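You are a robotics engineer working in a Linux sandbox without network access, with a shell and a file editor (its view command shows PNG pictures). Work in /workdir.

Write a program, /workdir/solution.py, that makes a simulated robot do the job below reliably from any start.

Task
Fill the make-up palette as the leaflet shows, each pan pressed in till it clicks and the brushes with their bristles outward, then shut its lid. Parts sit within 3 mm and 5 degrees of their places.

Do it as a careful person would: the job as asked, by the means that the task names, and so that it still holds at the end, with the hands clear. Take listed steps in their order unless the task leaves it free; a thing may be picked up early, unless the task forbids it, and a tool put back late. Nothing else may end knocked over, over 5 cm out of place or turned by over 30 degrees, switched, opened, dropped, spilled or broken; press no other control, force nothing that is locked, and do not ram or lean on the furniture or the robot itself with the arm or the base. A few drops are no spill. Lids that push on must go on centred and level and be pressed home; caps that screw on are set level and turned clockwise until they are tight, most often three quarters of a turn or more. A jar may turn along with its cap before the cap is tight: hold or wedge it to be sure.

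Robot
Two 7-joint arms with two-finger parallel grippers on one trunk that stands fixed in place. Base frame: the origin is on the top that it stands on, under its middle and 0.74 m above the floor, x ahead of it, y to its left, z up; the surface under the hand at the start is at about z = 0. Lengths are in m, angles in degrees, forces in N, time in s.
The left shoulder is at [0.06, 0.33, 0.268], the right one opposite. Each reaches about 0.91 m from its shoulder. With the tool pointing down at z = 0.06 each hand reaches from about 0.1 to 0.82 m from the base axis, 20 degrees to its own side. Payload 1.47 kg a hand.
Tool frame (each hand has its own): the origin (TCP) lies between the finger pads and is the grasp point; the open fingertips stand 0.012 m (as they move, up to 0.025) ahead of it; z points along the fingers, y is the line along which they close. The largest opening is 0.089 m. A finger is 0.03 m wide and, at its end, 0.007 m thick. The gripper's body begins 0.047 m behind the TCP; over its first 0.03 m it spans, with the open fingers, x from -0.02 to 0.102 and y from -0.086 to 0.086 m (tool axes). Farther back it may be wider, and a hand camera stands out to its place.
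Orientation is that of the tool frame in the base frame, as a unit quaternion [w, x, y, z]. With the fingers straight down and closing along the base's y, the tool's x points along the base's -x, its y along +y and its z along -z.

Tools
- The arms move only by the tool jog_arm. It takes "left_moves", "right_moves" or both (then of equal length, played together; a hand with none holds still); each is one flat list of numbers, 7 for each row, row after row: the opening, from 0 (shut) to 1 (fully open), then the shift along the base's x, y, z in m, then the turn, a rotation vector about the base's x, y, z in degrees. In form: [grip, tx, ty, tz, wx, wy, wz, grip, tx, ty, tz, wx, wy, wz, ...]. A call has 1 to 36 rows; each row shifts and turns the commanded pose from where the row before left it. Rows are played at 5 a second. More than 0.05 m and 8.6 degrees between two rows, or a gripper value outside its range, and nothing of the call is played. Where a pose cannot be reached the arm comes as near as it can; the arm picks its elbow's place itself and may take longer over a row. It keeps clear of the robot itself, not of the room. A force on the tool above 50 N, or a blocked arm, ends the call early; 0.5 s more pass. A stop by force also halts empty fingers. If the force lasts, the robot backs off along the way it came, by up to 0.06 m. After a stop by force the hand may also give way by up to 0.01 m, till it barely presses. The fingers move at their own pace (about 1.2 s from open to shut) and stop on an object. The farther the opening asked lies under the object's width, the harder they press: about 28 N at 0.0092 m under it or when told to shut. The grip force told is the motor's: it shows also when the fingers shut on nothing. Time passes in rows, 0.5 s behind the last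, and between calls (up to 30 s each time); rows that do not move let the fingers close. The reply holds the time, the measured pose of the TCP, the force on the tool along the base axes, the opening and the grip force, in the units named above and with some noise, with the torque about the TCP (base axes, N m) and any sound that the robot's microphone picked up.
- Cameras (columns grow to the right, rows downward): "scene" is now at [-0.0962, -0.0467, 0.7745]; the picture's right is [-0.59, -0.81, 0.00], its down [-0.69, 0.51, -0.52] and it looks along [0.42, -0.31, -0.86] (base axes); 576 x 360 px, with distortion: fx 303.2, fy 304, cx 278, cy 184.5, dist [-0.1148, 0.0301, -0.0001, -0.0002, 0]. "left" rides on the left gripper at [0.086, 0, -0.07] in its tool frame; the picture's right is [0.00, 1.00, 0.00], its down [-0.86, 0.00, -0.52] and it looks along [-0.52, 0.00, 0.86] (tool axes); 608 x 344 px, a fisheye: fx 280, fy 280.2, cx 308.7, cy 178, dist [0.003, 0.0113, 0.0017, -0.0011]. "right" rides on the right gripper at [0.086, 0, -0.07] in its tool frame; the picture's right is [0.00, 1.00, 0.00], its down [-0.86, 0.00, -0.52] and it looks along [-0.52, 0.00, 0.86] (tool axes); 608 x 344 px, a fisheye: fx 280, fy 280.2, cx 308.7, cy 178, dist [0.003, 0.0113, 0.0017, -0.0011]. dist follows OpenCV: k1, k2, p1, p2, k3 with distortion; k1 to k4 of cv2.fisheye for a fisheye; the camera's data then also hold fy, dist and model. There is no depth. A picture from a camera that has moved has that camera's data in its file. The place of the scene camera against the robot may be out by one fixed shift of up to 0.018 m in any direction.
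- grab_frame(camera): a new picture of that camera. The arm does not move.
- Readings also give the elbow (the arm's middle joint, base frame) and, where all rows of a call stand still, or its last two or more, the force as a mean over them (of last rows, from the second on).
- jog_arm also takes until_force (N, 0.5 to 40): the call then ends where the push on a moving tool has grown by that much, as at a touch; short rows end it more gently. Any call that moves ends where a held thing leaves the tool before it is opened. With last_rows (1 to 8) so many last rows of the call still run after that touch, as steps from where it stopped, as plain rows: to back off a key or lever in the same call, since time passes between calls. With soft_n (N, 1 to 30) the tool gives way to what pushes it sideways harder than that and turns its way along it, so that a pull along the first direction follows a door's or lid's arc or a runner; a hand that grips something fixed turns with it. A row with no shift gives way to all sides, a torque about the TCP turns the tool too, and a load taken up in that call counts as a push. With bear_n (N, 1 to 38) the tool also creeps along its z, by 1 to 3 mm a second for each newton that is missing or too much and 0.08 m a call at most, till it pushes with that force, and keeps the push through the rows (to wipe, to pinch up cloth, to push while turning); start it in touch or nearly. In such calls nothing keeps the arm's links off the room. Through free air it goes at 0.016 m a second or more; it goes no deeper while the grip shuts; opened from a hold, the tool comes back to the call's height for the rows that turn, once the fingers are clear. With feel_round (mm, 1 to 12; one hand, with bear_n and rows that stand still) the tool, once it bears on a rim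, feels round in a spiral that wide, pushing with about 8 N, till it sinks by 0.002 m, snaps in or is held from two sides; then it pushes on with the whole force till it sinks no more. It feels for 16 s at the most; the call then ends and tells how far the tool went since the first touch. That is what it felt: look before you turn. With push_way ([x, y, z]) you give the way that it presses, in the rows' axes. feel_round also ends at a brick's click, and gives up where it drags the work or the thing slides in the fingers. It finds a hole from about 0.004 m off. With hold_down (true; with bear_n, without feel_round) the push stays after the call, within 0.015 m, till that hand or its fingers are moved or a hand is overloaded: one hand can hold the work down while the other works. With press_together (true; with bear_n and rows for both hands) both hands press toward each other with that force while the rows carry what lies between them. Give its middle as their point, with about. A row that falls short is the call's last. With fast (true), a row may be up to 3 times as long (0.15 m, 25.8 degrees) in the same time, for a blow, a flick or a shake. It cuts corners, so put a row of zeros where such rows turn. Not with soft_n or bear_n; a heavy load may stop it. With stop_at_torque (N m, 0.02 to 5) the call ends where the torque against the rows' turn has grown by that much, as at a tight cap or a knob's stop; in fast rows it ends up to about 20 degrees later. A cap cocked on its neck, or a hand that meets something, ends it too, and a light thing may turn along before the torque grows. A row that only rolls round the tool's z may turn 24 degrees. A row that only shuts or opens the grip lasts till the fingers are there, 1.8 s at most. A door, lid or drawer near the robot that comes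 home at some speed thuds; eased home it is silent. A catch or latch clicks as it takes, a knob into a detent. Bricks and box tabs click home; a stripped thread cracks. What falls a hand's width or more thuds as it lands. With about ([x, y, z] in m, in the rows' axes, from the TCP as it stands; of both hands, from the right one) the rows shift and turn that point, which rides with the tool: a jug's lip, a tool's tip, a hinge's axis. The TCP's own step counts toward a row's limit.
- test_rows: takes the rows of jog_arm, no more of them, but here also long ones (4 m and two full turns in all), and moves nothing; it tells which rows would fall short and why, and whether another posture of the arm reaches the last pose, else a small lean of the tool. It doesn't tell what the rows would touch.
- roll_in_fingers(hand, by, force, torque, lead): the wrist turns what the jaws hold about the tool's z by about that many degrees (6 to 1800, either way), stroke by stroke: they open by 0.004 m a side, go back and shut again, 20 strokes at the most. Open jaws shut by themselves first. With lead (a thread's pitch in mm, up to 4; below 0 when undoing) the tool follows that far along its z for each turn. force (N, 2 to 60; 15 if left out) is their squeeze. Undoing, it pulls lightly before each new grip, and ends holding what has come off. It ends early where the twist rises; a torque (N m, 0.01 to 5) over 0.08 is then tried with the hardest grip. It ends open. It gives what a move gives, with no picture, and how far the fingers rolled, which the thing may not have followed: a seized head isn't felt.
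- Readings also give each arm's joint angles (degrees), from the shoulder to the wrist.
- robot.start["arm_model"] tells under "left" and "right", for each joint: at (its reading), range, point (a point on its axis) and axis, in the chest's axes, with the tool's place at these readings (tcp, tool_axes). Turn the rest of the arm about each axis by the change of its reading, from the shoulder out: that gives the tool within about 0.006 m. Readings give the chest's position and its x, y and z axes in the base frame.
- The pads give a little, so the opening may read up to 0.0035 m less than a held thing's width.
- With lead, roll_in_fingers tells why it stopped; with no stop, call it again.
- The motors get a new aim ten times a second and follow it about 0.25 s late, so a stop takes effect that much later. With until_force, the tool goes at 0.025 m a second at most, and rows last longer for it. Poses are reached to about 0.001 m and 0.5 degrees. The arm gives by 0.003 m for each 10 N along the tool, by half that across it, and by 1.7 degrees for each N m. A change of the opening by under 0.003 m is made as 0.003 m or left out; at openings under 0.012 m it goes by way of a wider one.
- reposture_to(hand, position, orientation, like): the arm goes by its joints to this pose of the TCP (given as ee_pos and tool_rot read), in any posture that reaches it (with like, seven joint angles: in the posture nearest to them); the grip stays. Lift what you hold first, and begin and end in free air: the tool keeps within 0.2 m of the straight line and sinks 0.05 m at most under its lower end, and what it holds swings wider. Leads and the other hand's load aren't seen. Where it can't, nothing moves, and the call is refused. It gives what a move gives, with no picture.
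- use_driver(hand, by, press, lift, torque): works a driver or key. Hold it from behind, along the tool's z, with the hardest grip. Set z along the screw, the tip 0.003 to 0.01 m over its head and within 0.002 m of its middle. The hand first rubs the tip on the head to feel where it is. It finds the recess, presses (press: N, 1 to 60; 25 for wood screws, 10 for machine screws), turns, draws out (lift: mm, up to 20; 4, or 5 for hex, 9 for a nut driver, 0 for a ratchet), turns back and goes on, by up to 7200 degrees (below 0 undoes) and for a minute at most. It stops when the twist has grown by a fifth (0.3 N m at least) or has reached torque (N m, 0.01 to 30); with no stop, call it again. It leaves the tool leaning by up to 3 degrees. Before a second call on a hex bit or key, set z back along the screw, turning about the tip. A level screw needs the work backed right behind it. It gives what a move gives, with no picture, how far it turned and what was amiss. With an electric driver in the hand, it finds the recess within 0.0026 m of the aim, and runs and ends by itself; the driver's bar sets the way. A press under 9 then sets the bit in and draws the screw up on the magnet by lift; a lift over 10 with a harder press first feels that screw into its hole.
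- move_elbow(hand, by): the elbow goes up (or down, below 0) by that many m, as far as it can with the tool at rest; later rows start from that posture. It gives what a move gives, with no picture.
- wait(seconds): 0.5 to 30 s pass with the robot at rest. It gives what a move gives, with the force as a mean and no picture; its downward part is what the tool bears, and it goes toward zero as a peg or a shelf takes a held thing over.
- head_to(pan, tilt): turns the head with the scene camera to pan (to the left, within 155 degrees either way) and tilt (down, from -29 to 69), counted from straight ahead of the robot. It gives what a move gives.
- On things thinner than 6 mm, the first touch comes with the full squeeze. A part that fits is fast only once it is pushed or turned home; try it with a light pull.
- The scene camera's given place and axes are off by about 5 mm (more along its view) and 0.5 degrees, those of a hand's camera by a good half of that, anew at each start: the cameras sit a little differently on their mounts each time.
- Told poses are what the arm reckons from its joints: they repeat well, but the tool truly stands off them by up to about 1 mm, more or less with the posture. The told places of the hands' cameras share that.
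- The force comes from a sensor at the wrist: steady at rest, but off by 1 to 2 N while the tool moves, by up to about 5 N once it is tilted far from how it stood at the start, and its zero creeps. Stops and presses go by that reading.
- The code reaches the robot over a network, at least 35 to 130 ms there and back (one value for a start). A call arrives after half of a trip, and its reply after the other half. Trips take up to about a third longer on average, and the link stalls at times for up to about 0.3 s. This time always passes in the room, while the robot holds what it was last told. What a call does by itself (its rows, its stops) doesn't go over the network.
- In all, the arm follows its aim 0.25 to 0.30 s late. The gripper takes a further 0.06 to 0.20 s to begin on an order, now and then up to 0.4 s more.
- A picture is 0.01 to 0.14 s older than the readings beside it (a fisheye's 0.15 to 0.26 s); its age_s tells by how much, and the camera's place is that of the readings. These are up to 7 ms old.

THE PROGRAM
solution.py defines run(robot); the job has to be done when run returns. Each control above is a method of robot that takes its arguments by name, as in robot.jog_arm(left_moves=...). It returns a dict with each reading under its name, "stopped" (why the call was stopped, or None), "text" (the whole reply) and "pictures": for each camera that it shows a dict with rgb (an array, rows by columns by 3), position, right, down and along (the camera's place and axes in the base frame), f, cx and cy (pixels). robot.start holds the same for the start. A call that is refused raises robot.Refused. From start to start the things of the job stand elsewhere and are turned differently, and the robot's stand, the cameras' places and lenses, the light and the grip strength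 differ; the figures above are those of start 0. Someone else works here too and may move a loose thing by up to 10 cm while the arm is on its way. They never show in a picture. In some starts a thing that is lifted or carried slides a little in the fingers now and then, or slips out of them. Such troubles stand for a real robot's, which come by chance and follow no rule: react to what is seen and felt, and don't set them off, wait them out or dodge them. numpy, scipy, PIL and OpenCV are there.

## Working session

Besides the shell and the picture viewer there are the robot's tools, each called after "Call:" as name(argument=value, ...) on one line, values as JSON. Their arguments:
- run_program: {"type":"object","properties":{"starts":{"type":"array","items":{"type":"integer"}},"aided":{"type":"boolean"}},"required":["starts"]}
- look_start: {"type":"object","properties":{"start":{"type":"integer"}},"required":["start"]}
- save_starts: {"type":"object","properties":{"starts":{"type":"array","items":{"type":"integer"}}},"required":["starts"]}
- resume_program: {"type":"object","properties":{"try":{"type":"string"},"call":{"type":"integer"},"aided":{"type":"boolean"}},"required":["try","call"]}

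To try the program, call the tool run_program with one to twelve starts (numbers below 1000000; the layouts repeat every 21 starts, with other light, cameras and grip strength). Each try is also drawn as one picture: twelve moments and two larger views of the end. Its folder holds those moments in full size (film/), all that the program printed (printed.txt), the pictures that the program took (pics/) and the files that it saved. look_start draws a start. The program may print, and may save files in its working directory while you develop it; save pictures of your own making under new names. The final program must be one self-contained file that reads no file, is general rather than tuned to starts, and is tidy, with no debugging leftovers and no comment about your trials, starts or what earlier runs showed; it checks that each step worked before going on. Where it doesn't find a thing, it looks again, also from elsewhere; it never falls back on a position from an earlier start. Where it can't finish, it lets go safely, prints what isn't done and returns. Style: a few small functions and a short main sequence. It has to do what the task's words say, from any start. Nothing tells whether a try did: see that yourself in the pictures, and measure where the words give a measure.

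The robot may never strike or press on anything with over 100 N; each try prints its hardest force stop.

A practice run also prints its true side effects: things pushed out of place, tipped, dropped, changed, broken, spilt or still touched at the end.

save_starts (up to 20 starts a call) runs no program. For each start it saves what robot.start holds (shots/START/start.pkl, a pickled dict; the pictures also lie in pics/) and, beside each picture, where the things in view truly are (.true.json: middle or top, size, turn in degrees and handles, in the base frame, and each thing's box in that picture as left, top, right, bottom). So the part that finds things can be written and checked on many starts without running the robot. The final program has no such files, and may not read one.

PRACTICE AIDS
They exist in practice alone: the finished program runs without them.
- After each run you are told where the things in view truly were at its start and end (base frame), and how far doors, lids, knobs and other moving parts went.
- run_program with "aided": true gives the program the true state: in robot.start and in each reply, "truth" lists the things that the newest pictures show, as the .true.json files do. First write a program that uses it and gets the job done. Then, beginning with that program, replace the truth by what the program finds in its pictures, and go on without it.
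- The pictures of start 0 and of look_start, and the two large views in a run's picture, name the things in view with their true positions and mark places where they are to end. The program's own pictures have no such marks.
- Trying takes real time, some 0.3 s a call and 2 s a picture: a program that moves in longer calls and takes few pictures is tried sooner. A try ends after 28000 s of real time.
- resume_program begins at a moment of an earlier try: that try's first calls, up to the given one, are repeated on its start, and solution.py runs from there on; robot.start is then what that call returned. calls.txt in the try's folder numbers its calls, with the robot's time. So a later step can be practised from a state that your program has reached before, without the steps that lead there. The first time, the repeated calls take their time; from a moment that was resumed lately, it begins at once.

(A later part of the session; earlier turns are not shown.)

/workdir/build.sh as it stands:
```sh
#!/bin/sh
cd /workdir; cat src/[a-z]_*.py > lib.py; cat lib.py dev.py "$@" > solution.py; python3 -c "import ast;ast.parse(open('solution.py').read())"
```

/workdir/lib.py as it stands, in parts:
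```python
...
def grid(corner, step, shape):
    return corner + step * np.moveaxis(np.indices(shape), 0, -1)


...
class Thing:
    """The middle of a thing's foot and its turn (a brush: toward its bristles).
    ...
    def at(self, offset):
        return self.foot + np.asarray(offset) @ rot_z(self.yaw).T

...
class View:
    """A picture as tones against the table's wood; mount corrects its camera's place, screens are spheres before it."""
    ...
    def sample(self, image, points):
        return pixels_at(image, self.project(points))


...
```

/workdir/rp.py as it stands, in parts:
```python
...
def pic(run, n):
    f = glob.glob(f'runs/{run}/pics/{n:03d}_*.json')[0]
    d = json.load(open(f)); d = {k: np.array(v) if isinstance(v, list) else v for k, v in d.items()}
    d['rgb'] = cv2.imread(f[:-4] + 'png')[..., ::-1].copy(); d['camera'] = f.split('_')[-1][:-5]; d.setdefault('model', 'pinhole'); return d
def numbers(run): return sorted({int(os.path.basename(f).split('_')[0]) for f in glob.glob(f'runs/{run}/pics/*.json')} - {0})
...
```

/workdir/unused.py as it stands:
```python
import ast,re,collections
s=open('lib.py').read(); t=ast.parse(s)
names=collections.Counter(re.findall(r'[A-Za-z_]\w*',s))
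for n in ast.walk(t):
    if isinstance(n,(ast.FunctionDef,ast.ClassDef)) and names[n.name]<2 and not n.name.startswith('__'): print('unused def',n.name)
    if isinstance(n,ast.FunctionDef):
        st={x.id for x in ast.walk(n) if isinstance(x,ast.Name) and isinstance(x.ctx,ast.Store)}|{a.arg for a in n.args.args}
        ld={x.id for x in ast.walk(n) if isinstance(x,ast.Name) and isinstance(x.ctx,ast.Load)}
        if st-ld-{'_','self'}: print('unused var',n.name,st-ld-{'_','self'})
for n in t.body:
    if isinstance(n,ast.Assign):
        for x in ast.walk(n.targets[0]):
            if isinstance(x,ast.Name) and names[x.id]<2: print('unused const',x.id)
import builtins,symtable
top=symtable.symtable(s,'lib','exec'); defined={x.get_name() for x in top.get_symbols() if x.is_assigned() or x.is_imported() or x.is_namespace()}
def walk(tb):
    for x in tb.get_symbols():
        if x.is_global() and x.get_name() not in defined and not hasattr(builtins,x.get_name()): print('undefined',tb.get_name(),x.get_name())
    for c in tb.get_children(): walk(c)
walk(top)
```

Call:
run_program(starts=[80,3], aided=true)

```text
start 80: the program ran to its end; ended at 337 s after 213 calls; force stops 0; side effects: none; picture: runs/046_start80/film.png
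truly, at the start (base frame, m): make-up palette middle [0.221, -0.395, 0.007], turned -92.0 degrees; pink eye brush middle [0.314, -0.092, 0.005], turned 73.0 degrees; white eye brush middle [0.226, -0.613, 0.005], turned -39.0 degrees; champagne eye shadow pan middle [0.045, -0.517, 0.006], turned -46.0 degrees; gilt eye shadow pan middle [0.212, -0.104, 0.006], turned -6.0 degrees; copper eye shadow pan middle [0.329, -0.655, 0.006], turned -62.0 degrees; cocoa eye shadow pan middle [0.302, -0.217, 0.006], turned -71.0 degrees; plum eye shadow pan middle [0.383, -0.258, 0.006], turned -90.0 degrees; frost eye shadow pan middle [0.357, -0.505, 0.006], turned 4.0 degrees; slate eye shadow pan middle [0.405, -0.12, 0.006], turned -15.0 degrees; moss eye shadow pan middle [0.113, -0.664, 0.006], turned -15.0 degrees; lagoon eye shadow pan middle [0.194, -0.695, 0.006], turned 107.0 degrees; navy eye shadow pan middle [0.408, -0.186, 0.006], turned 79.0 degrees; petal blush pan middle [0.401, -0.652, 0.006], turned 174.0 degrees; poppy blush pan middle [0.133, -0.192, 0.006], turned 165.0 degrees; header card middle [0.401, 0.075, 0.104], turned -90.0 degrees
truly, at the end (base frame, m): make-up palette middle [0.224, -0.399, 0.007], turned -91.0 degrees; pink eye brush middle [0.226, -0.343, 0.013], turned 89.0 degrees; white eye brush middle [0.222, -0.456, 0.013], turned -91.0 degrees; champagne eye shadow pan middle [0.266, -0.302, 0.014], turned 89.0 degrees; gilt eye shadow pan middle [0.212, -0.104, 0.006], turned -6.0 degrees; copper eye shadow pan middle [0.329, -0.655, 0.006], turned -62.0 degrees; cocoa eye shadow pan middle [0.302, -0.217, 0.006], turned -71.0 degrees; plum eye shadow pan middle [0.383, -0.258, 0.006], turned -90.0 degrees; frost eye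 shadow pan middle [0.357, -0.505, 0.006], turned 4.0 degrees; slate eye shadow pan middle [0.405, -0.12, 0.006], turned -15.0 degrees; moss eye shadow pan middle [0.113, -0.664, 0.006], turned -15.0 degrees; lagoon eye shadow pan middle [0.194, -0.695, 0.006], turned 107.0 degrees; navy eye shadow pan middle [0.408, -0.186, 0.006], turned 79.0 degrees; petal blush pan middle [0.401, -0.652, 0.006], turned 174.0 degrees; poppy blush pan middle [0.133, -0.192, 0.006], turned 165.0 degrees; lipstick rack middle [0.299, 0.608, 0.008], turned -90.0 degrees
truly, parts that move: make-up palette lid turns from 0 (shut) to 140 (open) degrees: 140 at the start, 140 to 140 on the way, 140 at the end
0 mishaps; end ['white brush', 'pink brush', 'champagne']
real 466 cpu 18 MB 276 clock 336.9 pics 39

start 3: the program ran to its end; ended at 448 s after 263 calls; force stops 0; side effects: none; picture: runs/046_start3/film.png
truly, at the start (base frame, m): make-up palette middle [0.254, -0.156, 0.007], turned -93.0 degrees; pink eye brush middle [0.001, 0.172, 0.005], turned 28.0 degrees; white eye brush middle [0.147, -0.199, 0.005], turned 78.0 degrees; champagne eye shadow pan middle [0.36, -0.331, 0.006], turned 103.0 degrees; gilt eye shadow pan middle [0.213, 0.117, 0.006], turned -1.0 degrees; copper eye shadow pan middle [0.403, -0.423, 0.006], turned 62.0 degrees; cocoa eye shadow pan middle [0.373, 0.048, 0.006], turned 155.0 degrees; plum eye shadow pan middle [0.268, 0.116, 0.006], turned 147.0 degrees; frost eye shadow pan middle [0.271, -0.394, 0.006], turned 98.0 degrees; slate eye shadow pan middle [0.157, 0.054, 0.006], turned 137.0 degrees; moss eye shadow pan middle [0.156, -0.395, 0.006], turned 164.0 degrees; lagoon eye shadow pan middle [0.198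, -0.338, 0.006], turned -175.0 degrees; navy eye shadow pan middle [0.271, 0.006, 0.006], turned 37.0 degrees; petal blush pan middle [0.316, -0.504, 0.006], turned 165.0 degrees; poppy blush pan middle [0.1, -0.023, 0.006], turned -175.0 degrees; make-up palette lid middle [0.384, -0.164, 0.052], turned to 140.0 degrees (shut 0.0, open 140.0)
truly, at the end (base frame, m): make-up palette middle [0.262, -0.151, 0.007], turned -94.0 degrees; pink eye brush middle [0.266, -0.095, 0.013], turned 86.0 degrees; white eye brush middle [0.258, -0.207, 0.013], turned -94.0 degrees; champagne eye shadow pan middle [0.309, -0.056, 0.014], turned 176.0 degrees; gilt eye shadow pan middle [0.213, 0.117, 0.006], turned -1.0 degrees; copper eye shadow pan middle [0.403, -0.423, 0.006], turned 62.0 degrees; cocoa eye shadow pan middle [0.373, 0.048, 0.006], turned 155.0 degrees; plum eye shadow pan middle [0.268, 0.116, 0.006], turned 147.0 degrees; frost eye shadow pan middle [0.271, -0.394, 0.006], turned 98.0 degrees; slate eye shadow pan middle [0.157, 0.054, 0.006], turned 137.0 degrees; moss eye shadow pan middle [0.156, -0.395, 0.006], turned 164.0 degrees; lagoon eye shadow pan middle [0.198, -0.338, 0.006], turned -175.0 degrees; navy eye shadow pan middle [0.271, 0.006, 0.006], turned 37.0 degrees; petal blush pan middle [0.316, -0.504, 0.006], turned 165.0 degrees; poppy blush pan middle [0.1, -0.023, 0.006], turned -175.0 degrees; grey tier bar middle [0.255, 0.6, 0.009], turned -90.0 degrees
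truly, parts that move: make-up palette lid turns from 0 (shut) to 140 (open) degrees: 140 at the start, 140 to 140 on the way, 140 at the end
2 mishaps; end ['white brush', 'pink brush', 'champagne']
real 608 cpu 25 MB 294 clock 447.7 pics 51
```

```bash
cd /workdir; for s in 80 3; do echo == $s; grep -E 'PRINT|note|touch|press|plan|survey' runs/046_start$s/log.txt | cut -c1-170; done; grep -E ' palette ' runs/046_start80/log.txt | cut -c1-120 | head -30
```

```text
== 80
 108.4 survey wall -0.78 palette err [0.2 0.1 0. ] -0.4 parts 14 {'frost': 'err [0.8 0.9 0. ] 0.2', 'white brush': 'err [0.4 0.5 0. ] 0.1', 'gilt': 'err [0.3 0.8 0. ] -0.
 108.4 plan white brush right -15 180 2.1
 130.9 touch 4.7
 140.2 press 0.6 0
 144.8 press 0.4 0
 147.4 look 20 press_home right
 156.2 note shift white brush 4.0
 156.2 note shift white brush 4.4
 162.3 look 23 press_stray right
 168.2 press 0.8 0
 173.7 press -0.7 0
 176.2 look 24 press_home right
 188.4 note shift white brush -0.0
 188.4 note shift white brush -0.0
 188.4 plan pink brush right 30 180 4.6
 214.7 touch 2.8
 224.0 touch 2.2
 229.5 press 1.3 0
 234.2 press 1.2 0
 236.8 look 30 press_home right
 251.4 note shift pink brush -5.2
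 251.4 note shift pink brush -4.4
 265.5 look 33 press_stray left
 271.7 press 1.5 0
 277.2 press -0.9 0
 280.5 look 34 press_home left
 297.4 note shift pink brush -0.8
 297.4 note shift pink brush 0.4
 297.4 plan champagne right 30 180 2.0
 320.4 touch 2.7
 330.2 press -1.2 1
 332.7 look 39 press_home right
 336.9 PRINT end ['white brush', 'pink brush', 'champagne']
== 3
 114.6 survey wall -0.532 palette err [2. 0. 0.] 0.0 parts 14 {'navy': 'err [1.2 1.1 0. ] 0.3', 'white brush': 'err [0.8 1.2 0. ] -0.5', 'lagoon': 'err [ 2.8 -0.9  0. ] 0
 114.6 plan white brush left -15 180 1.5
 140.5 PRINT white brush slipped out
 167.8 note found white brush brush   err [2.5 1.5 0. ] -0.1
 167.8 plan white brush left -15 180 1.4
 197.9 touch 6.2
 207.2 press -0.5 0
 212.3 press -0.5 0
 214.8 look 27 press_home left
 228.6 note shift white brush -2.4
 228.6 note shift white brush -2.4
 228.6 plan pink brush right 0 0 1.3
 271.4 touch 5.5
 280.6 touch 4.3
 289.2 press 3.0 0
 293.6 press 3.4 0
 296.1 look 33 press_home right
 296.1 PRINT pink brush does not go home
 325.2 note found pink brush brush stray  err [2.  0.9 3.1] 0.1
 325.2 plan pink brush None
 325.2 note aside pink brush right 0 0.8 [0.46 0.11 0.  ]
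 363.9 note found pink brush brush   err [0.9 1.1 0. ] 0.1
 363.9 plan pink brush right 0 0 0.7
 383.7 touch 3.8
 393.1 press 0.5 0
 397.7 press 0.5 0
 400.2 look 46 press_home right
 413.0 note shift pink brush -0.4
 413.0 note shift pink brush -0.0
 413.0 plan champagne right 0 270 0.4
 431.5 touch 4.4
 441.4 press 0.2 1
 444.0 look 51 press_home right
 447.7 PRINT end ['white brush', 'pink brush', 'champagne']
 108.4 palette [ 0.2213 -0.3945  0.    ] 87.79 err [0.3 0.5 0. ] 179.8 all 0.85 share 0.85
 108.4 palette [ 0.2212 -0.3949  0.    ] 87.56 err [0.2 0.1 0. ] 179.6 all 0.91 share 0.89
 108.4 survey wall -0.78 palette err [0.2 0.1 0. ] -0.4 parts 14 {'frost': 'err [0.8 0.9 0. ] 0.2', 'white brush': 'err 
 128.6 palette [ 0.2225 -0.3949 -0.002 ] 267.89 err [ 1.5  0.1 -2. ] -0.1 all 0.61 share 0.61
 147.4 palette [ 0.2233 -0.3953 -0.0004] 268.13 err [-0.7  3.7 -0.4] 0.1 all 0.82 share 0.82
 156.2 palette [ 2.233e-01 -3.987e-01 -3.000e-04] 268.14 err [-0.7  0.3 -0.3] 0.1 all 0.91 share 0.85
 156.2 palette [ 2.233e-01 -3.987e-01 -3.000e-04] 268.15 err [-0.7  0.3 -0.3] 0.1 all 0.91 share 0.84
 162.3 palette [ 2.232e-01 -3.989e-01 -2.000e-04] 268.3 err [-0.8  0.1 -0.2] 0.3 all 0.89 share 0.88
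 176.2 palette [ 2.234e-01 -3.991e-01  2.000e-04] 268.24 err [-0.6  0.9  0.2] 0.2 all 0.85 share 0.85
 188.4 palette [ 2.233e-01 -3.992e-01 -3.000e-04] 268.12 err [-0.7  0.8 -0.3] 0.1 all 0.91 share 0.89
 188.4 palette [ 2.233e-01 -3.992e-01 -3.000e-04] 268.12 err [-0.7  0.8 -0.3] 0.1 all 0.91 share 0.90
 212.1 palette [ 2.239e-01 -4.003e-01  3.000e-04] 268.31 err [-0.1 -0.3  0.3] 0.3 all 0.79 share 0.79
 221.4 palette [ 2.241e-01 -4.016e-01  1.000e-04] 268.83 err [ 0.1 -0.6  0.1] -0.2 all 0.80 share 0.78
 236.8 palette [ 2.235e-01 -4.011e-01  1.000e-04] 268.61 err [-0.5 -0.1  0.1] -0.4 all 0.93 share 0.88
 251.4 palette [ 0.223  -0.4006  0.    ] 268.76 err [-1.   0.4  0. ] -0.2 all 0.77 share 0.75
 251.4 palette [ 0.223  -0.4006  0.    ] 268.76 err [-1.   0.4  0. ] -0.2 all 0.77 share 0.75
 265.5 palette [ 2.230e-01 -4.008e-01  1.000e-04] 268.31 err [-1.   0.2  0.1] -0.7 all 0.90 share 0.89
 280.5 palette [ 2.232e-01 -4.011e-01  3.000e-04] 268.38 err [-0.8 -0.1  0.3] -0.6 all 0.97 share 0.97
 297.4 palette [ 2.231e-01 -4.007e-01 -3.000e-04] 268.79 err [-0.9  0.3 -0.3] -0.2 all 0.88 share 0.87
 297.4 palette [ 2.231e-01 -4.007e-01 -3.000e-04] 268.79 err [-0.9  0.3 -0.3] -0.2 all 0.88 share 0.86
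 317.9 palette [ 2.233e-01 -4.005e-01  2.000e-04] 268.89 err [-0.7  0.5  0.2] -0.1 all 0.94 share 0.68
 332.7 palette [ 2.243e-01 -3.985e-01  3.000e-04] 268.85 err [0.3 0.5 0.3] -0.1 all 0.93 share 0.79
```

```bash
cd /workdir; ./build.sh; cp lib.py solution.py; cp lib.py final_v5.py; cp -r src src_bak11; awk 'length>120' lib.py; python3 unused.py
```

```text
(no output)
```

Call:
run_program(starts=[122,42,67,69,70,71])

```text
start 122: the program ran to its end; ended at 924 s after 505 calls; force stops 0; side effects: none; picture: runs/047_start122/film.png
truly, at the start (base frame, m): make-up palette middle [0.221, -0.395, 0.007], turned -92.0 degrees; pink eye brush middle [0.314, -0.092, 0.005], turned 73.0 degrees; white eye brush middle [0.226, -0.613, 0.005], turned -39.0 degrees; champagne eye shadow pan middle [0.045, -0.517, 0.006], turned -46.0 degrees; gilt eye shadow pan middle [0.212, -0.104, 0.006], turned -6.0 degrees; copper eye shadow pan middle [0.329, -0.655, 0.006], turned -62.0 degrees; cocoa eye shadow pan middle [0.302, -0.217, 0.006], turned -71.0 degrees; plum eye shadow pan middle [0.383, -0.258, 0.006], turned -90.0 degrees; frost eye shadow pan middle [0.357, -0.505, 0.006], turned 4.0 degrees; slate eye shadow pan middle [0.405, -0.12, 0.006], turned -15.0 degrees; moss eye shadow pan middle [0.113, -0.664, 0.006], turned -15.0 degrees; lagoon eye shadow pan middle [0.194, -0.695, 0.006], turned 107.0 degrees; navy eye shadow pan middle [0.408, -0.186, 0.006], turned 79.0 degrees; petal blush pan middle [0.401, -0.652, 0.006], turned 174.0 degrees; poppy blush pan middle [0.133, -0.192, 0.006], turned 165.0 degrees; header card middle [0.401, 0.075, 0.104], turned -90.0 degrees
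truly, at the end (base frame, m): make-up palette middle [0.252, -0.409, 0.007], turned -90.0 degrees; pink eye brush middle [0.252, -0.351, 0.013], turned 90.0 degrees; white eye brush middle [0.251, -0.465, 0.013], turned -90.0 degrees; champagne eye shadow pan middle [0.292, -0.311, 0.014], turned 90.0 degrees; gilt eye shadow pan middle [0.292, -0.346, 0.014], turned 0.0 degrees; copper eye shadow pan middle [0.292, -0.382, 0.014], turned 180.0 degrees; cocoa eye shadow pan middle [0.292, -0.417, 0.014], turned -90.0 degrees; plum eye shadow pan middle [0.292, -0.453, 0.014], turned 90.0 degrees; frost eye shadow pan middle [0.212, -0.311, 0.014], turned 180.0 degrees; slate eye shadow pan middle [0.212, -0.346, 0.014], turned -90.0 degrees; moss eye shadow pan middle [0.212, -0.382, 0.014], turned 90.0 degrees; lagoon eye shadow pan middle [0.212, -0.417, 0.014], turned 0.0 degrees; navy eye shadow pan middle [0.212, -0.453, 0.014], turned 180.0 degrees; petal blush pan middle [0.292, -0.5, 0.014], turned 173.0 degrees; poppy blush pan middle [0.212, -0.5, 0.014], turned 74.0 degrees; lipstick rack middle [0.299, 0.608, 0.008], turned -90.0 degrees
truly, parts that move: make-up palette lid turns from 0 (shut) to 140 (open) degrees: 140 at the start, -0 to 140 on the way, -0 at the end
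the fingers did not get hold of frost
the way of the right arm is not clear
the way of the right arm is not clear
The palette is filled and shut.

start 42: the program ran to its end; ended at 868 s after 478 calls; force stops 0; side effects: none; picture: runs/047_start42/film.png
truly, at the start (base frame, m): make-up palette middle [0.279, -0.269, 0.007], turned -84.0 degrees; pink eye brush middle [0.391, -0.011, 0.005], turned -121.0 degrees; white eye brush middle [0.328, -0.606, 0.005], turned 36.0 degrees; champagne eye shadow pan middle [0.342, -0.495, 0.006], turned 13.0 degrees; gilt eye shadow pan middle [0.041, -0.136, 0.006], turned -178.0 degrees; copper eye shadow pan middle [0.161, -0.374, 0.006], turned -166.0 degrees; cocoa eye shadow pan middle [0.168, 0.064, 0.006], turned 139.0 degrees; plum eye shadow pan middle [0.283, 0.048, 0.006], turned 149.0 degrees; frost eye shadow pan middle [0.05, -0.451, 0.006], turned -108.0 degrees; slate eye shadow pan middle [0.389, -0.102, 0.006], turned 6.0 degrees; moss eye shadow pan middle [0.41, -0.532, 0.006], turned -177.0 degrees; lagoon eye shadow pan middle [0.22, -0.524, 0.006], turned 28.0 degrees; navy eye shadow pan middle [0.11, -0.191, 0.006], turned 138.0 degrees; petal blush pan middle [0.141, -0.597, 0.006], turned -133.0 degrees; poppy blush pan middle [0.144, -0.003, 0.006], turned -153.0 degrees; make-up palette lid middle [0.408, -0.256, 0.052], turned to 140.0 degrees (shut 0.0, open 140.0)
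truly, at the end (base frame, m): make-up palette middle [0.284, -0.255, 0.007], turned -84.0 degrees; pink eye brush middle [0.277, -0.199, 0.013], turned 96.0 degrees; white eye brush middle [0.29, -0.313, 0.013], turned -84.0 degrees; champagne eye shadow pan middle [0.313, -0.153, 0.014], turned 96.0 degrees; gilt eye shadow pan middle [0.317, -0.188, 0.014], turned -84.0 degrees; copper eye shadow pan middle [0.321, -0.224, 0.014], turned -84.0 degrees; cocoa eye shadow pan middle [0.325, -0.259, 0.014], turned 96.0 degrees; plum eye shadow pan middle [0.329, -0.294, 0.014], turned 96.0 degrees; frost eye shadow pan middle [0.234, -0.162, 0.014], turned 6.0 degrees; slate eye shadow pan middle [0.238, -0.197, 0.014], turned 6.0 degrees; moss eye shadow pan middle [0.242, -0.232, 0.014], turned -84.0 degrees; lagoon eye shadow pan middle [0.245, -0.268, 0.014], turned 96.0 degrees; navy eye shadow pan middle [0.249, -0.303, 0.014], turned 96.0 degrees; petal blush pan middle [0.334, -0.341, 0.014], turned -67.0 degrees; poppy blush pan middle [0.254, -0.35, 0.014], turned -177.0 degrees; violet tester lipstick middle [0.221, 0.656, 0.043], turned -90.0 degrees
truly, parts that move: make-up palette lid turns from 0 (shut) to 140 (open) degrees: 140 at the start, -0 to 140 on the way, -0 at the end
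the fingers did not get hold of copper
The palette is filled and shut.

start 67: the program ran to its end; ended at 999 s after 584 calls; force stops 0; side effects: none; picture: runs/047_start67/film.png
truly, at the start (base frame, m): make-up palette middle [0.26, -0.377, 0.007], turned -85.0 degrees; pink eye brush middle [0.424, -0.273, 0.005], turned -109.0 degrees; white eye brush middle [0.437, -0.588, 0.005], turned 53.0 degrees; champagne eye shadow pan middle [0.129, -0.604, 0.006], turned 16.0 degrees; gilt eye shadow pan middle [0.218, -0.067, 0.006], turned 85.0 degrees; copper eye shadow pan middle [0.27, -0.571, 0.006], turned 175.0 degrees; cocoa eye shadow pan middle [0.155, -0.078, 0.006], turned -91.0 degrees; plum eye shadow pan middle [-0.011, -0.228, 0.006], turned 47.0 degrees; frost eye shadow pan middle [0.238, -0.64, 0.006], turned 121.0 degrees; slate eye shadow pan middle [0.314, -0.122, 0.006], turned -59.0 degrees; moss eye shadow pan middle [0.142, -0.455, 0.006], turned -179.0 degrees; lagoon eye shadow pan middle [0.498, -0.668, 0.006], turned -148.0 degrees; navy eye shadow pan middle [0.201, -0.135, 0.006], turned 30.0 degrees; petal blush pan middle [0.425, -0.432, 0.006], turned 112.0 degrees; poppy blush pan middle [0.053, -0.088, 0.006], turned -79.0 degrees; header card middle [0.401, 0.075, 0.104], turned -90.0 degrees
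truly, at the end (base frame, m): make-up palette middle [0.252, -0.38, 0.007], turned -83.0 degrees; pink eye brush middle [0.245, -0.323, 0.013], turned 96.0 degrees; white eye brush middle [0.258, -0.437, 0.013], turned -83.0 degrees; champagne eye shadow pan middle [0.281, -0.278, 0.014], turned 96.0 degrees; gilt eye shadow pan middle [0.285, -0.314, 0.014], turned 96.0 degrees; copper eye shadow pan middle [0.289, -0.349, 0.014], turned -173.0 degrees; cocoa eye shadow pan middle [0.293, -0.384, 0.014], turned -83.0 degrees; plum eye shadow pan middle [0.297, -0.419, 0.014], turned -83.0 degrees; frost eye shadow pan middle [0.202, -0.287, 0.014], turned -83.0 degrees; slate eye shadow pan middle [0.206, -0.323, 0.014], turned -173.0 degrees; moss eye shadow pan middle [0.21, -0.358, 0.014], turned -173.0 degrees; lagoon eye shadow pan middle [0.214, -0.393, 0.014], turned 6.0 degrees; navy eye shadow pan middle [0.218, -0.429, 0.014], turned -83.0 degrees; petal blush pan middle [0.303, -0.466, 0.014], turned 28.0 degrees; poppy blush pan middle [0.223, -0.475, 0.014], turned 167.0 degrees; lipstick rack middle [0.299, 0.608, 0.008], turned -90.0 degrees
truly, parts that move: make-up palette lid turns from 0 (shut) to 140 (open) degrees: 140 at the start, -0 to 140 on the way, -0 at the end
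the fingers did not get hold of gilt
frost slipped out
pink brush slipped out
The palette is filled and shut.

start 69: the program ran to its end; ended at 895 s after 509 calls; force stops 0; side effects: none; picture: runs/047_start69/film.png
truly, at the start (base frame, m): make-up palette middle [0.282, -0.298, 0.007], turned -92.0 degrees; pink eye brush middle [0.173, -0.018, 0.005], turned 162.0 degrees; white eye brush middle [0.398, -0.385, 0.005], turned -114.0 degrees; champagne eye shadow pan middle [0.418, -0.57, 0.006], turned 25.0 degrees; gilt eye shadow pan middle [0.358, -0.134, 0.006], turned -135.0 degrees; copper eye shadow pan middle [0.405, -0.48, 0.006], turned 50.0 degrees; cocoa eye shadow pan middle [0.16, -0.123, 0.006], turned -126.0 degrees; plum eye shadow pan middle [0.117, -0.191, 0.006], turned -47.0 degrees; frost eye shadow pan middle [0.21, -0.524, 0.006], turned 70.0 degrees; slate eye shadow pan middle [0.312, 0.003, 0.006], turned 12.0 degrees; moss eye shadow pan middle [0.123, -0.46, 0.006], turned -22.0 degrees; lagoon eye shadow pan middle [0.215, -0.606, 0.006], turned -126.0 degrees; navy eye shadow pan middle [0.411, -0.004, 0.006], turned 128.0 degrees; petal blush pan middle [0.048, -0.484, 0.006], turned -132.0 degrees; poppy blush pan middle [0.329, -0.058, 0.006], turned 109.0 degrees; make-up palette lid middle [0.412, -0.303, 0.052], turned to 140.0 degrees (shut 0.0, open 140.0)
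truly, at the end (base frame, m): make-up palette middle [0.288, -0.28, 0.007], turned -91.0 degrees; pink eye brush middle [0.288, -0.222, 0.013], turned 89.0 degrees; white eye brush middle [0.287, -0.336, 0.013], turned -91.0 degrees; champagne eye shadow pan middle [0.329, -0.182, 0.014], turned 89.0 degrees; gilt eye shadow pan middle [0.328, -0.218, 0.014], turned 179.0 degrees; copper eye shadow pan middle [0.328, -0.253, 0.014], turned 89.0 degrees; cocoa eye shadow pan middle [0.327, -0.289, 0.014], turned -91.0 degrees; plum eye shadow pan middle [0.327, -0.324, 0.014], turned -1.0 degrees; frost eye shadow pan middle [0.249, -0.181, 0.014], turned 179.0 degrees; slate eye shadow pan middle [0.248, -0.216, 0.014], turned -1.0 degrees; moss eye shadow pan middle [0.248, -0.252, 0.014], turned 89.0 degrees; lagoon eye shadow pan middle [0.247, -0.287, 0.014], turned -90.0 degrees; navy eye shadow pan middle [0.247, -0.323, 0.014], turned 89.0 degrees; petal blush pan middle [0.326, -0.371, 0.014], turned -10.0 degrees; poppy blush pan middle [0.246, -0.37, 0.014], turned 47.0 degrees; violet tester lipstick middle [0.221, 0.656, 0.043], turned -90.0 degrees
truly, parts that move: make-up palette lid turns from 0 (shut) to 140 (open) degrees: 140 at the start, -0 to 140 on the way, -0 at the end
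petal slipped out
The palette is filled and shut.

start 70: the program ran to its end; ended at 911 s after 491 calls; force stops 0; side effects: none; picture: runs/047_start70/film.png
truly, at the start (base frame, m): make-up palette middle [0.271, -0.073, 0.007], turned -87.0 degrees; pink eye brush middle [0.384, 0.188, 0.005], turned -63.0 degrees; white eye brush middle [0.209, -0.323, 0.005], turned 112.0 degrees; champagne eye shadow pan middle [0.107, -0.109, 0.006], turned -20.0 degrees; gilt eye shadow pan middle [0.13, 0.031, 0.006], turned 131.0 degrees; copper eye shadow pan middle [0.488, -0.367, 0.006], turned 15.0 degrees; cocoa eye shadow pan middle [0.022, 0.086, 0.006], turned -27.0 degrees; plum eye shadow pan middle [0.378, 0.099, 0.006], turned 56.0 degrees; frost eye shadow pan middle [0.301, -0.267, 0.006], turned -161.0 degrees; slate eye shadow pan middle [0.157, 0.129, 0.006], turned 92.0 degrees; moss eye shadow pan middle [0.254, -0.407, 0.006], turned 145.0 degrees; lagoon eye shadow pan middle [0.365, -0.297, 0.006], turned -146.0 degrees; navy eye shadow pan middle [0.304, 0.155, 0.006], turned -28.0 degrees; petal blush pan middle [0.138, -0.175, 0.006], turned -172.0 degrees; poppy blush pan middle [0.054, 0.163, 0.006], turned -106.0 degrees; header card middle [0.401, 0.375, 0.104], turned -90.0 degrees
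truly, at the end (base frame, m): make-up palette middle [0.275, -0.067, 0.007], turned -86.0 degrees; pink eye brush middle [0.27, -0.01, 0.013], turned 94.0 degrees; white eye brush middle [0.278, -0.125, 0.013], turned -86.0 degrees; champagne eye shadow pan middle [0.308, 0.033, 0.014], turned 4.0 degrees; gilt eye shadow pan middle [0.311, -0.002, 0.014], turned 94.0 degrees; copper eye shadow pan middle [0.313, -0.037, 0.014], turned 94.0 degrees; cocoa eye shadow pan middle [0.316, -0.073, 0.014], turned 4.0 degrees; plum eye shadow pan middle [0.318, -0.108, 0.014], turned 4.0 degrees; frost eye shadow pan middle [0.228, 0.028, 0.014], turned -86.0 degrees; slate eye shadow pan middle [0.231, -0.008, 0.014], turned 4.0 degrees; moss eye shadow pan middle [0.233, -0.043, 0.014], turned 4.0 degrees; lagoon eye shadow pan middle [0.236, -0.079, 0.014], turned -86.0 degrees; navy eye shadow pan middle [0.238, -0.114, 0.014], turned -86.0 degrees; petal blush pan middle [0.322, -0.155, 0.014], turned -155.0 degrees; poppy blush pan middle [0.242, -0.161, 0.014], turned 50.0 degrees; grey tier bar middle [0.255, 0.65, 0.009], turned -90.0 degrees
truly, parts that move: make-up palette lid turns from 0 (shut) to 140 (open) degrees: 140 at the start, -0 to 140 on the way, -0 at the end
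the fingers did not get hold of poppy
The palette is filled and shut.

start 71: the program ran to its end; ended at 1380 s after 746 calls; force stops 0; side effects: none; picture: runs/047_start71/film.png
truly, at the start (base frame, m): make-up palette middle [0.207, -0.149, 0.007], turned -87.0 degrees; pink eye brush middle [0.323, -0.051, 0.005], turned -87.0 degrees; white eye brush middle [0.312, -0.418, 0.005], turned -116.0 degrees; champagne eye shadow pan middle [0.383, -0.199, 0.006], turned 153.0 degrees; gilt eye shadow pan middle [0.099, 0.017, 0.006], turned 172.0 degrees; copper eye shadow pan middle [0.143, -0.409, 0.006], turned 159.0 degrees; cocoa eye shadow pan middle [0.239, 0.093, 0.006], turned -19.0 degrees; plum eye shadow pan middle [0.069, 0.23, 0.006], turned 147.0 degrees; frost eye shadow pan middle [0.328, -0.281, 0.006], turned 143.0 degrees; slate eye shadow pan middle [0.087, -0.183, 0.006], turned 156.0 degrees; moss eye shadow pan middle [0.133, -0.483, 0.006], turned -8.0 degrees; lagoon eye shadow pan middle [-0.021, -0.189, 0.006], turned 154.0 degrees; navy eye shadow pan middle [0.092, -0.041, 0.006], turned -69.0 degrees; petal blush pan middle [0.462, -0.377, 0.006], turned -54.0 degrees; poppy blush pan middle [0.076, 0.151, 0.006], turned 151.0 degrees; leaflet middle [0.555, -0.054, 0.133], turned -88.0 degrees
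truly, at the end (base frame, m): make-up palette middle [0.243, -0.142, 0.007], turned -82.0 degrees; pink eye brush middle [0.235, -0.085, 0.013], turned 98.0 degrees; white eye brush middle [0.25, -0.199, 0.013], turned -82.0 degrees; champagne eye shadow pan middle [0.269, -0.039, 0.014], turned -172.0 degrees; gilt eye shadow pan middle [0.274, -0.074, 0.014], turned -82.0 degrees; copper eye shadow pan middle [0.279, -0.11, 0.014], turned -82.0 degrees; cocoa eye shadow pan middle [0.284, -0.145, 0.014], turned -82.0 degrees; plum eye shadow pan middle [0.288, -0.18, 0.014], turned 97.0 degrees; frost eye shadow pan middle [0.19, -0.05, 0.014], turned -172.0 degrees; slate eye shadow pan middle [0.195, -0.085, 0.014], turned 9.0 degrees; moss eye shadow pan middle [0.2, -0.12, 0.014], turned 8.0 degrees; lagoon eye shadow pan middle [0.204, -0.155, 0.014], turned 7.0 degrees; navy eye shadow pan middle [0.209, -0.191, 0.014], turned 7.0 degrees; petal blush pan middle [0.295, -0.226, 0.014], turned -16.0 degrees; poppy blush pan middle [0.215, -0.237, 0.014], turned 11.0 degrees; grey tier bar middle [0.205, 0.6, 0.009], turned -90.0 degrees
truly, parts that move: make-up palette lid turns from 0 (shut) to 140 (open) degrees: 140 at the start, -0 to 140 on the way, -0 at the end
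copper slipped out
plum slipped out
the right arm fell short
The palette is filled and shut.
```

```bash
cd /workdir; cat t95.py
```

```text
from rp import *
ends={46:(.252,-.38,-86),48:(.293,-.282,-90),50:(.224,-.14,-83),52:(.234,-.16,-85),53:(.309,-.203,9),54:(.268,-.174,-89),
      55:(.281,-.198,-83),58:(.294,-.348,160),60:(.253,-.186,-89),61:(.311,-.177,-100),63:(.295,-.269,-82),56:(.277,-.125,-89)}
ims=[]
for s,(x,y,a) in ends.items():
    run=os.path.basename(glob.glob(f'runs/04[12]_start{s}')[0]); P=Thing('p','palette',np.array([x,y,0]),np.radians(a))
    ns=sorted(numbers(run))[-4:]; row=[]
    for n in (ns[0],ns[1]):
        v=View(pic(run,n)); g=grid(np.array([-.135,-.08,.02]),.00085,(318,188,1))[:,:,0].swapaxes(0,1)[::-1]
        im=v.sample(np.float32(v.picture['rgb']),P.at(g)); im=np.uint8(255*(np.clip(im/255,0,1))**.75)[...,::-1].copy()
        cv2.putText(im,f'{s}:{n}',(2,12),0,.45,(255,255,0)); ims.append(im)
cv2.imwrite('/tmp/e.png',np.vstack([np.hstack(ims[k:k+4]) for k in range(0,24,4)]))
```

```bash
cd /workdir; cat > t104.py <<'E'
from rp import *
tag=sys.argv[1]; ends=eval(sys.argv[2]); ims=[]
for s,(x,y,a) in ends.items():
    run=f'{tag}_start{s}'; P=Thing('p','palette',np.array([x,y,0]),np.radians(a))
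    ns=sorted(numbers(run))[-4:]
    for n in (ns[0],ns[2]):
        v=View(pic(run,n)); g=grid(np.array([-.135,-.08,.02]),.00085,(318,188,1))[:,:,0].swapaxes(0,1)[::-1]
        im=v.sample(np.float32(v.picture['rgb']),P.at(g)); im=np.uint8(255*(np.clip(im/255,0,1))**.75)[...,::-1].copy()
        cv2.putText(im,f'{s}:{n}',(2,12),0,.45,(255,255,0)); ims.append(im)
cv2.imwrite('/tmp/e.png',np.vstack([np.hstack(ims[k:k+4]) for k in range(0,len(ims),4)]))
E
python3 t104.py 047 "{122:(.252,-.409,-90),42:(.284,-.255,-84),67:(.252,-.38,-83.5),69:(.288,-.28,-91),70:(.275,-.067,-86),71:(.243,-.142,-82)}"
```

```text
(no output)
```

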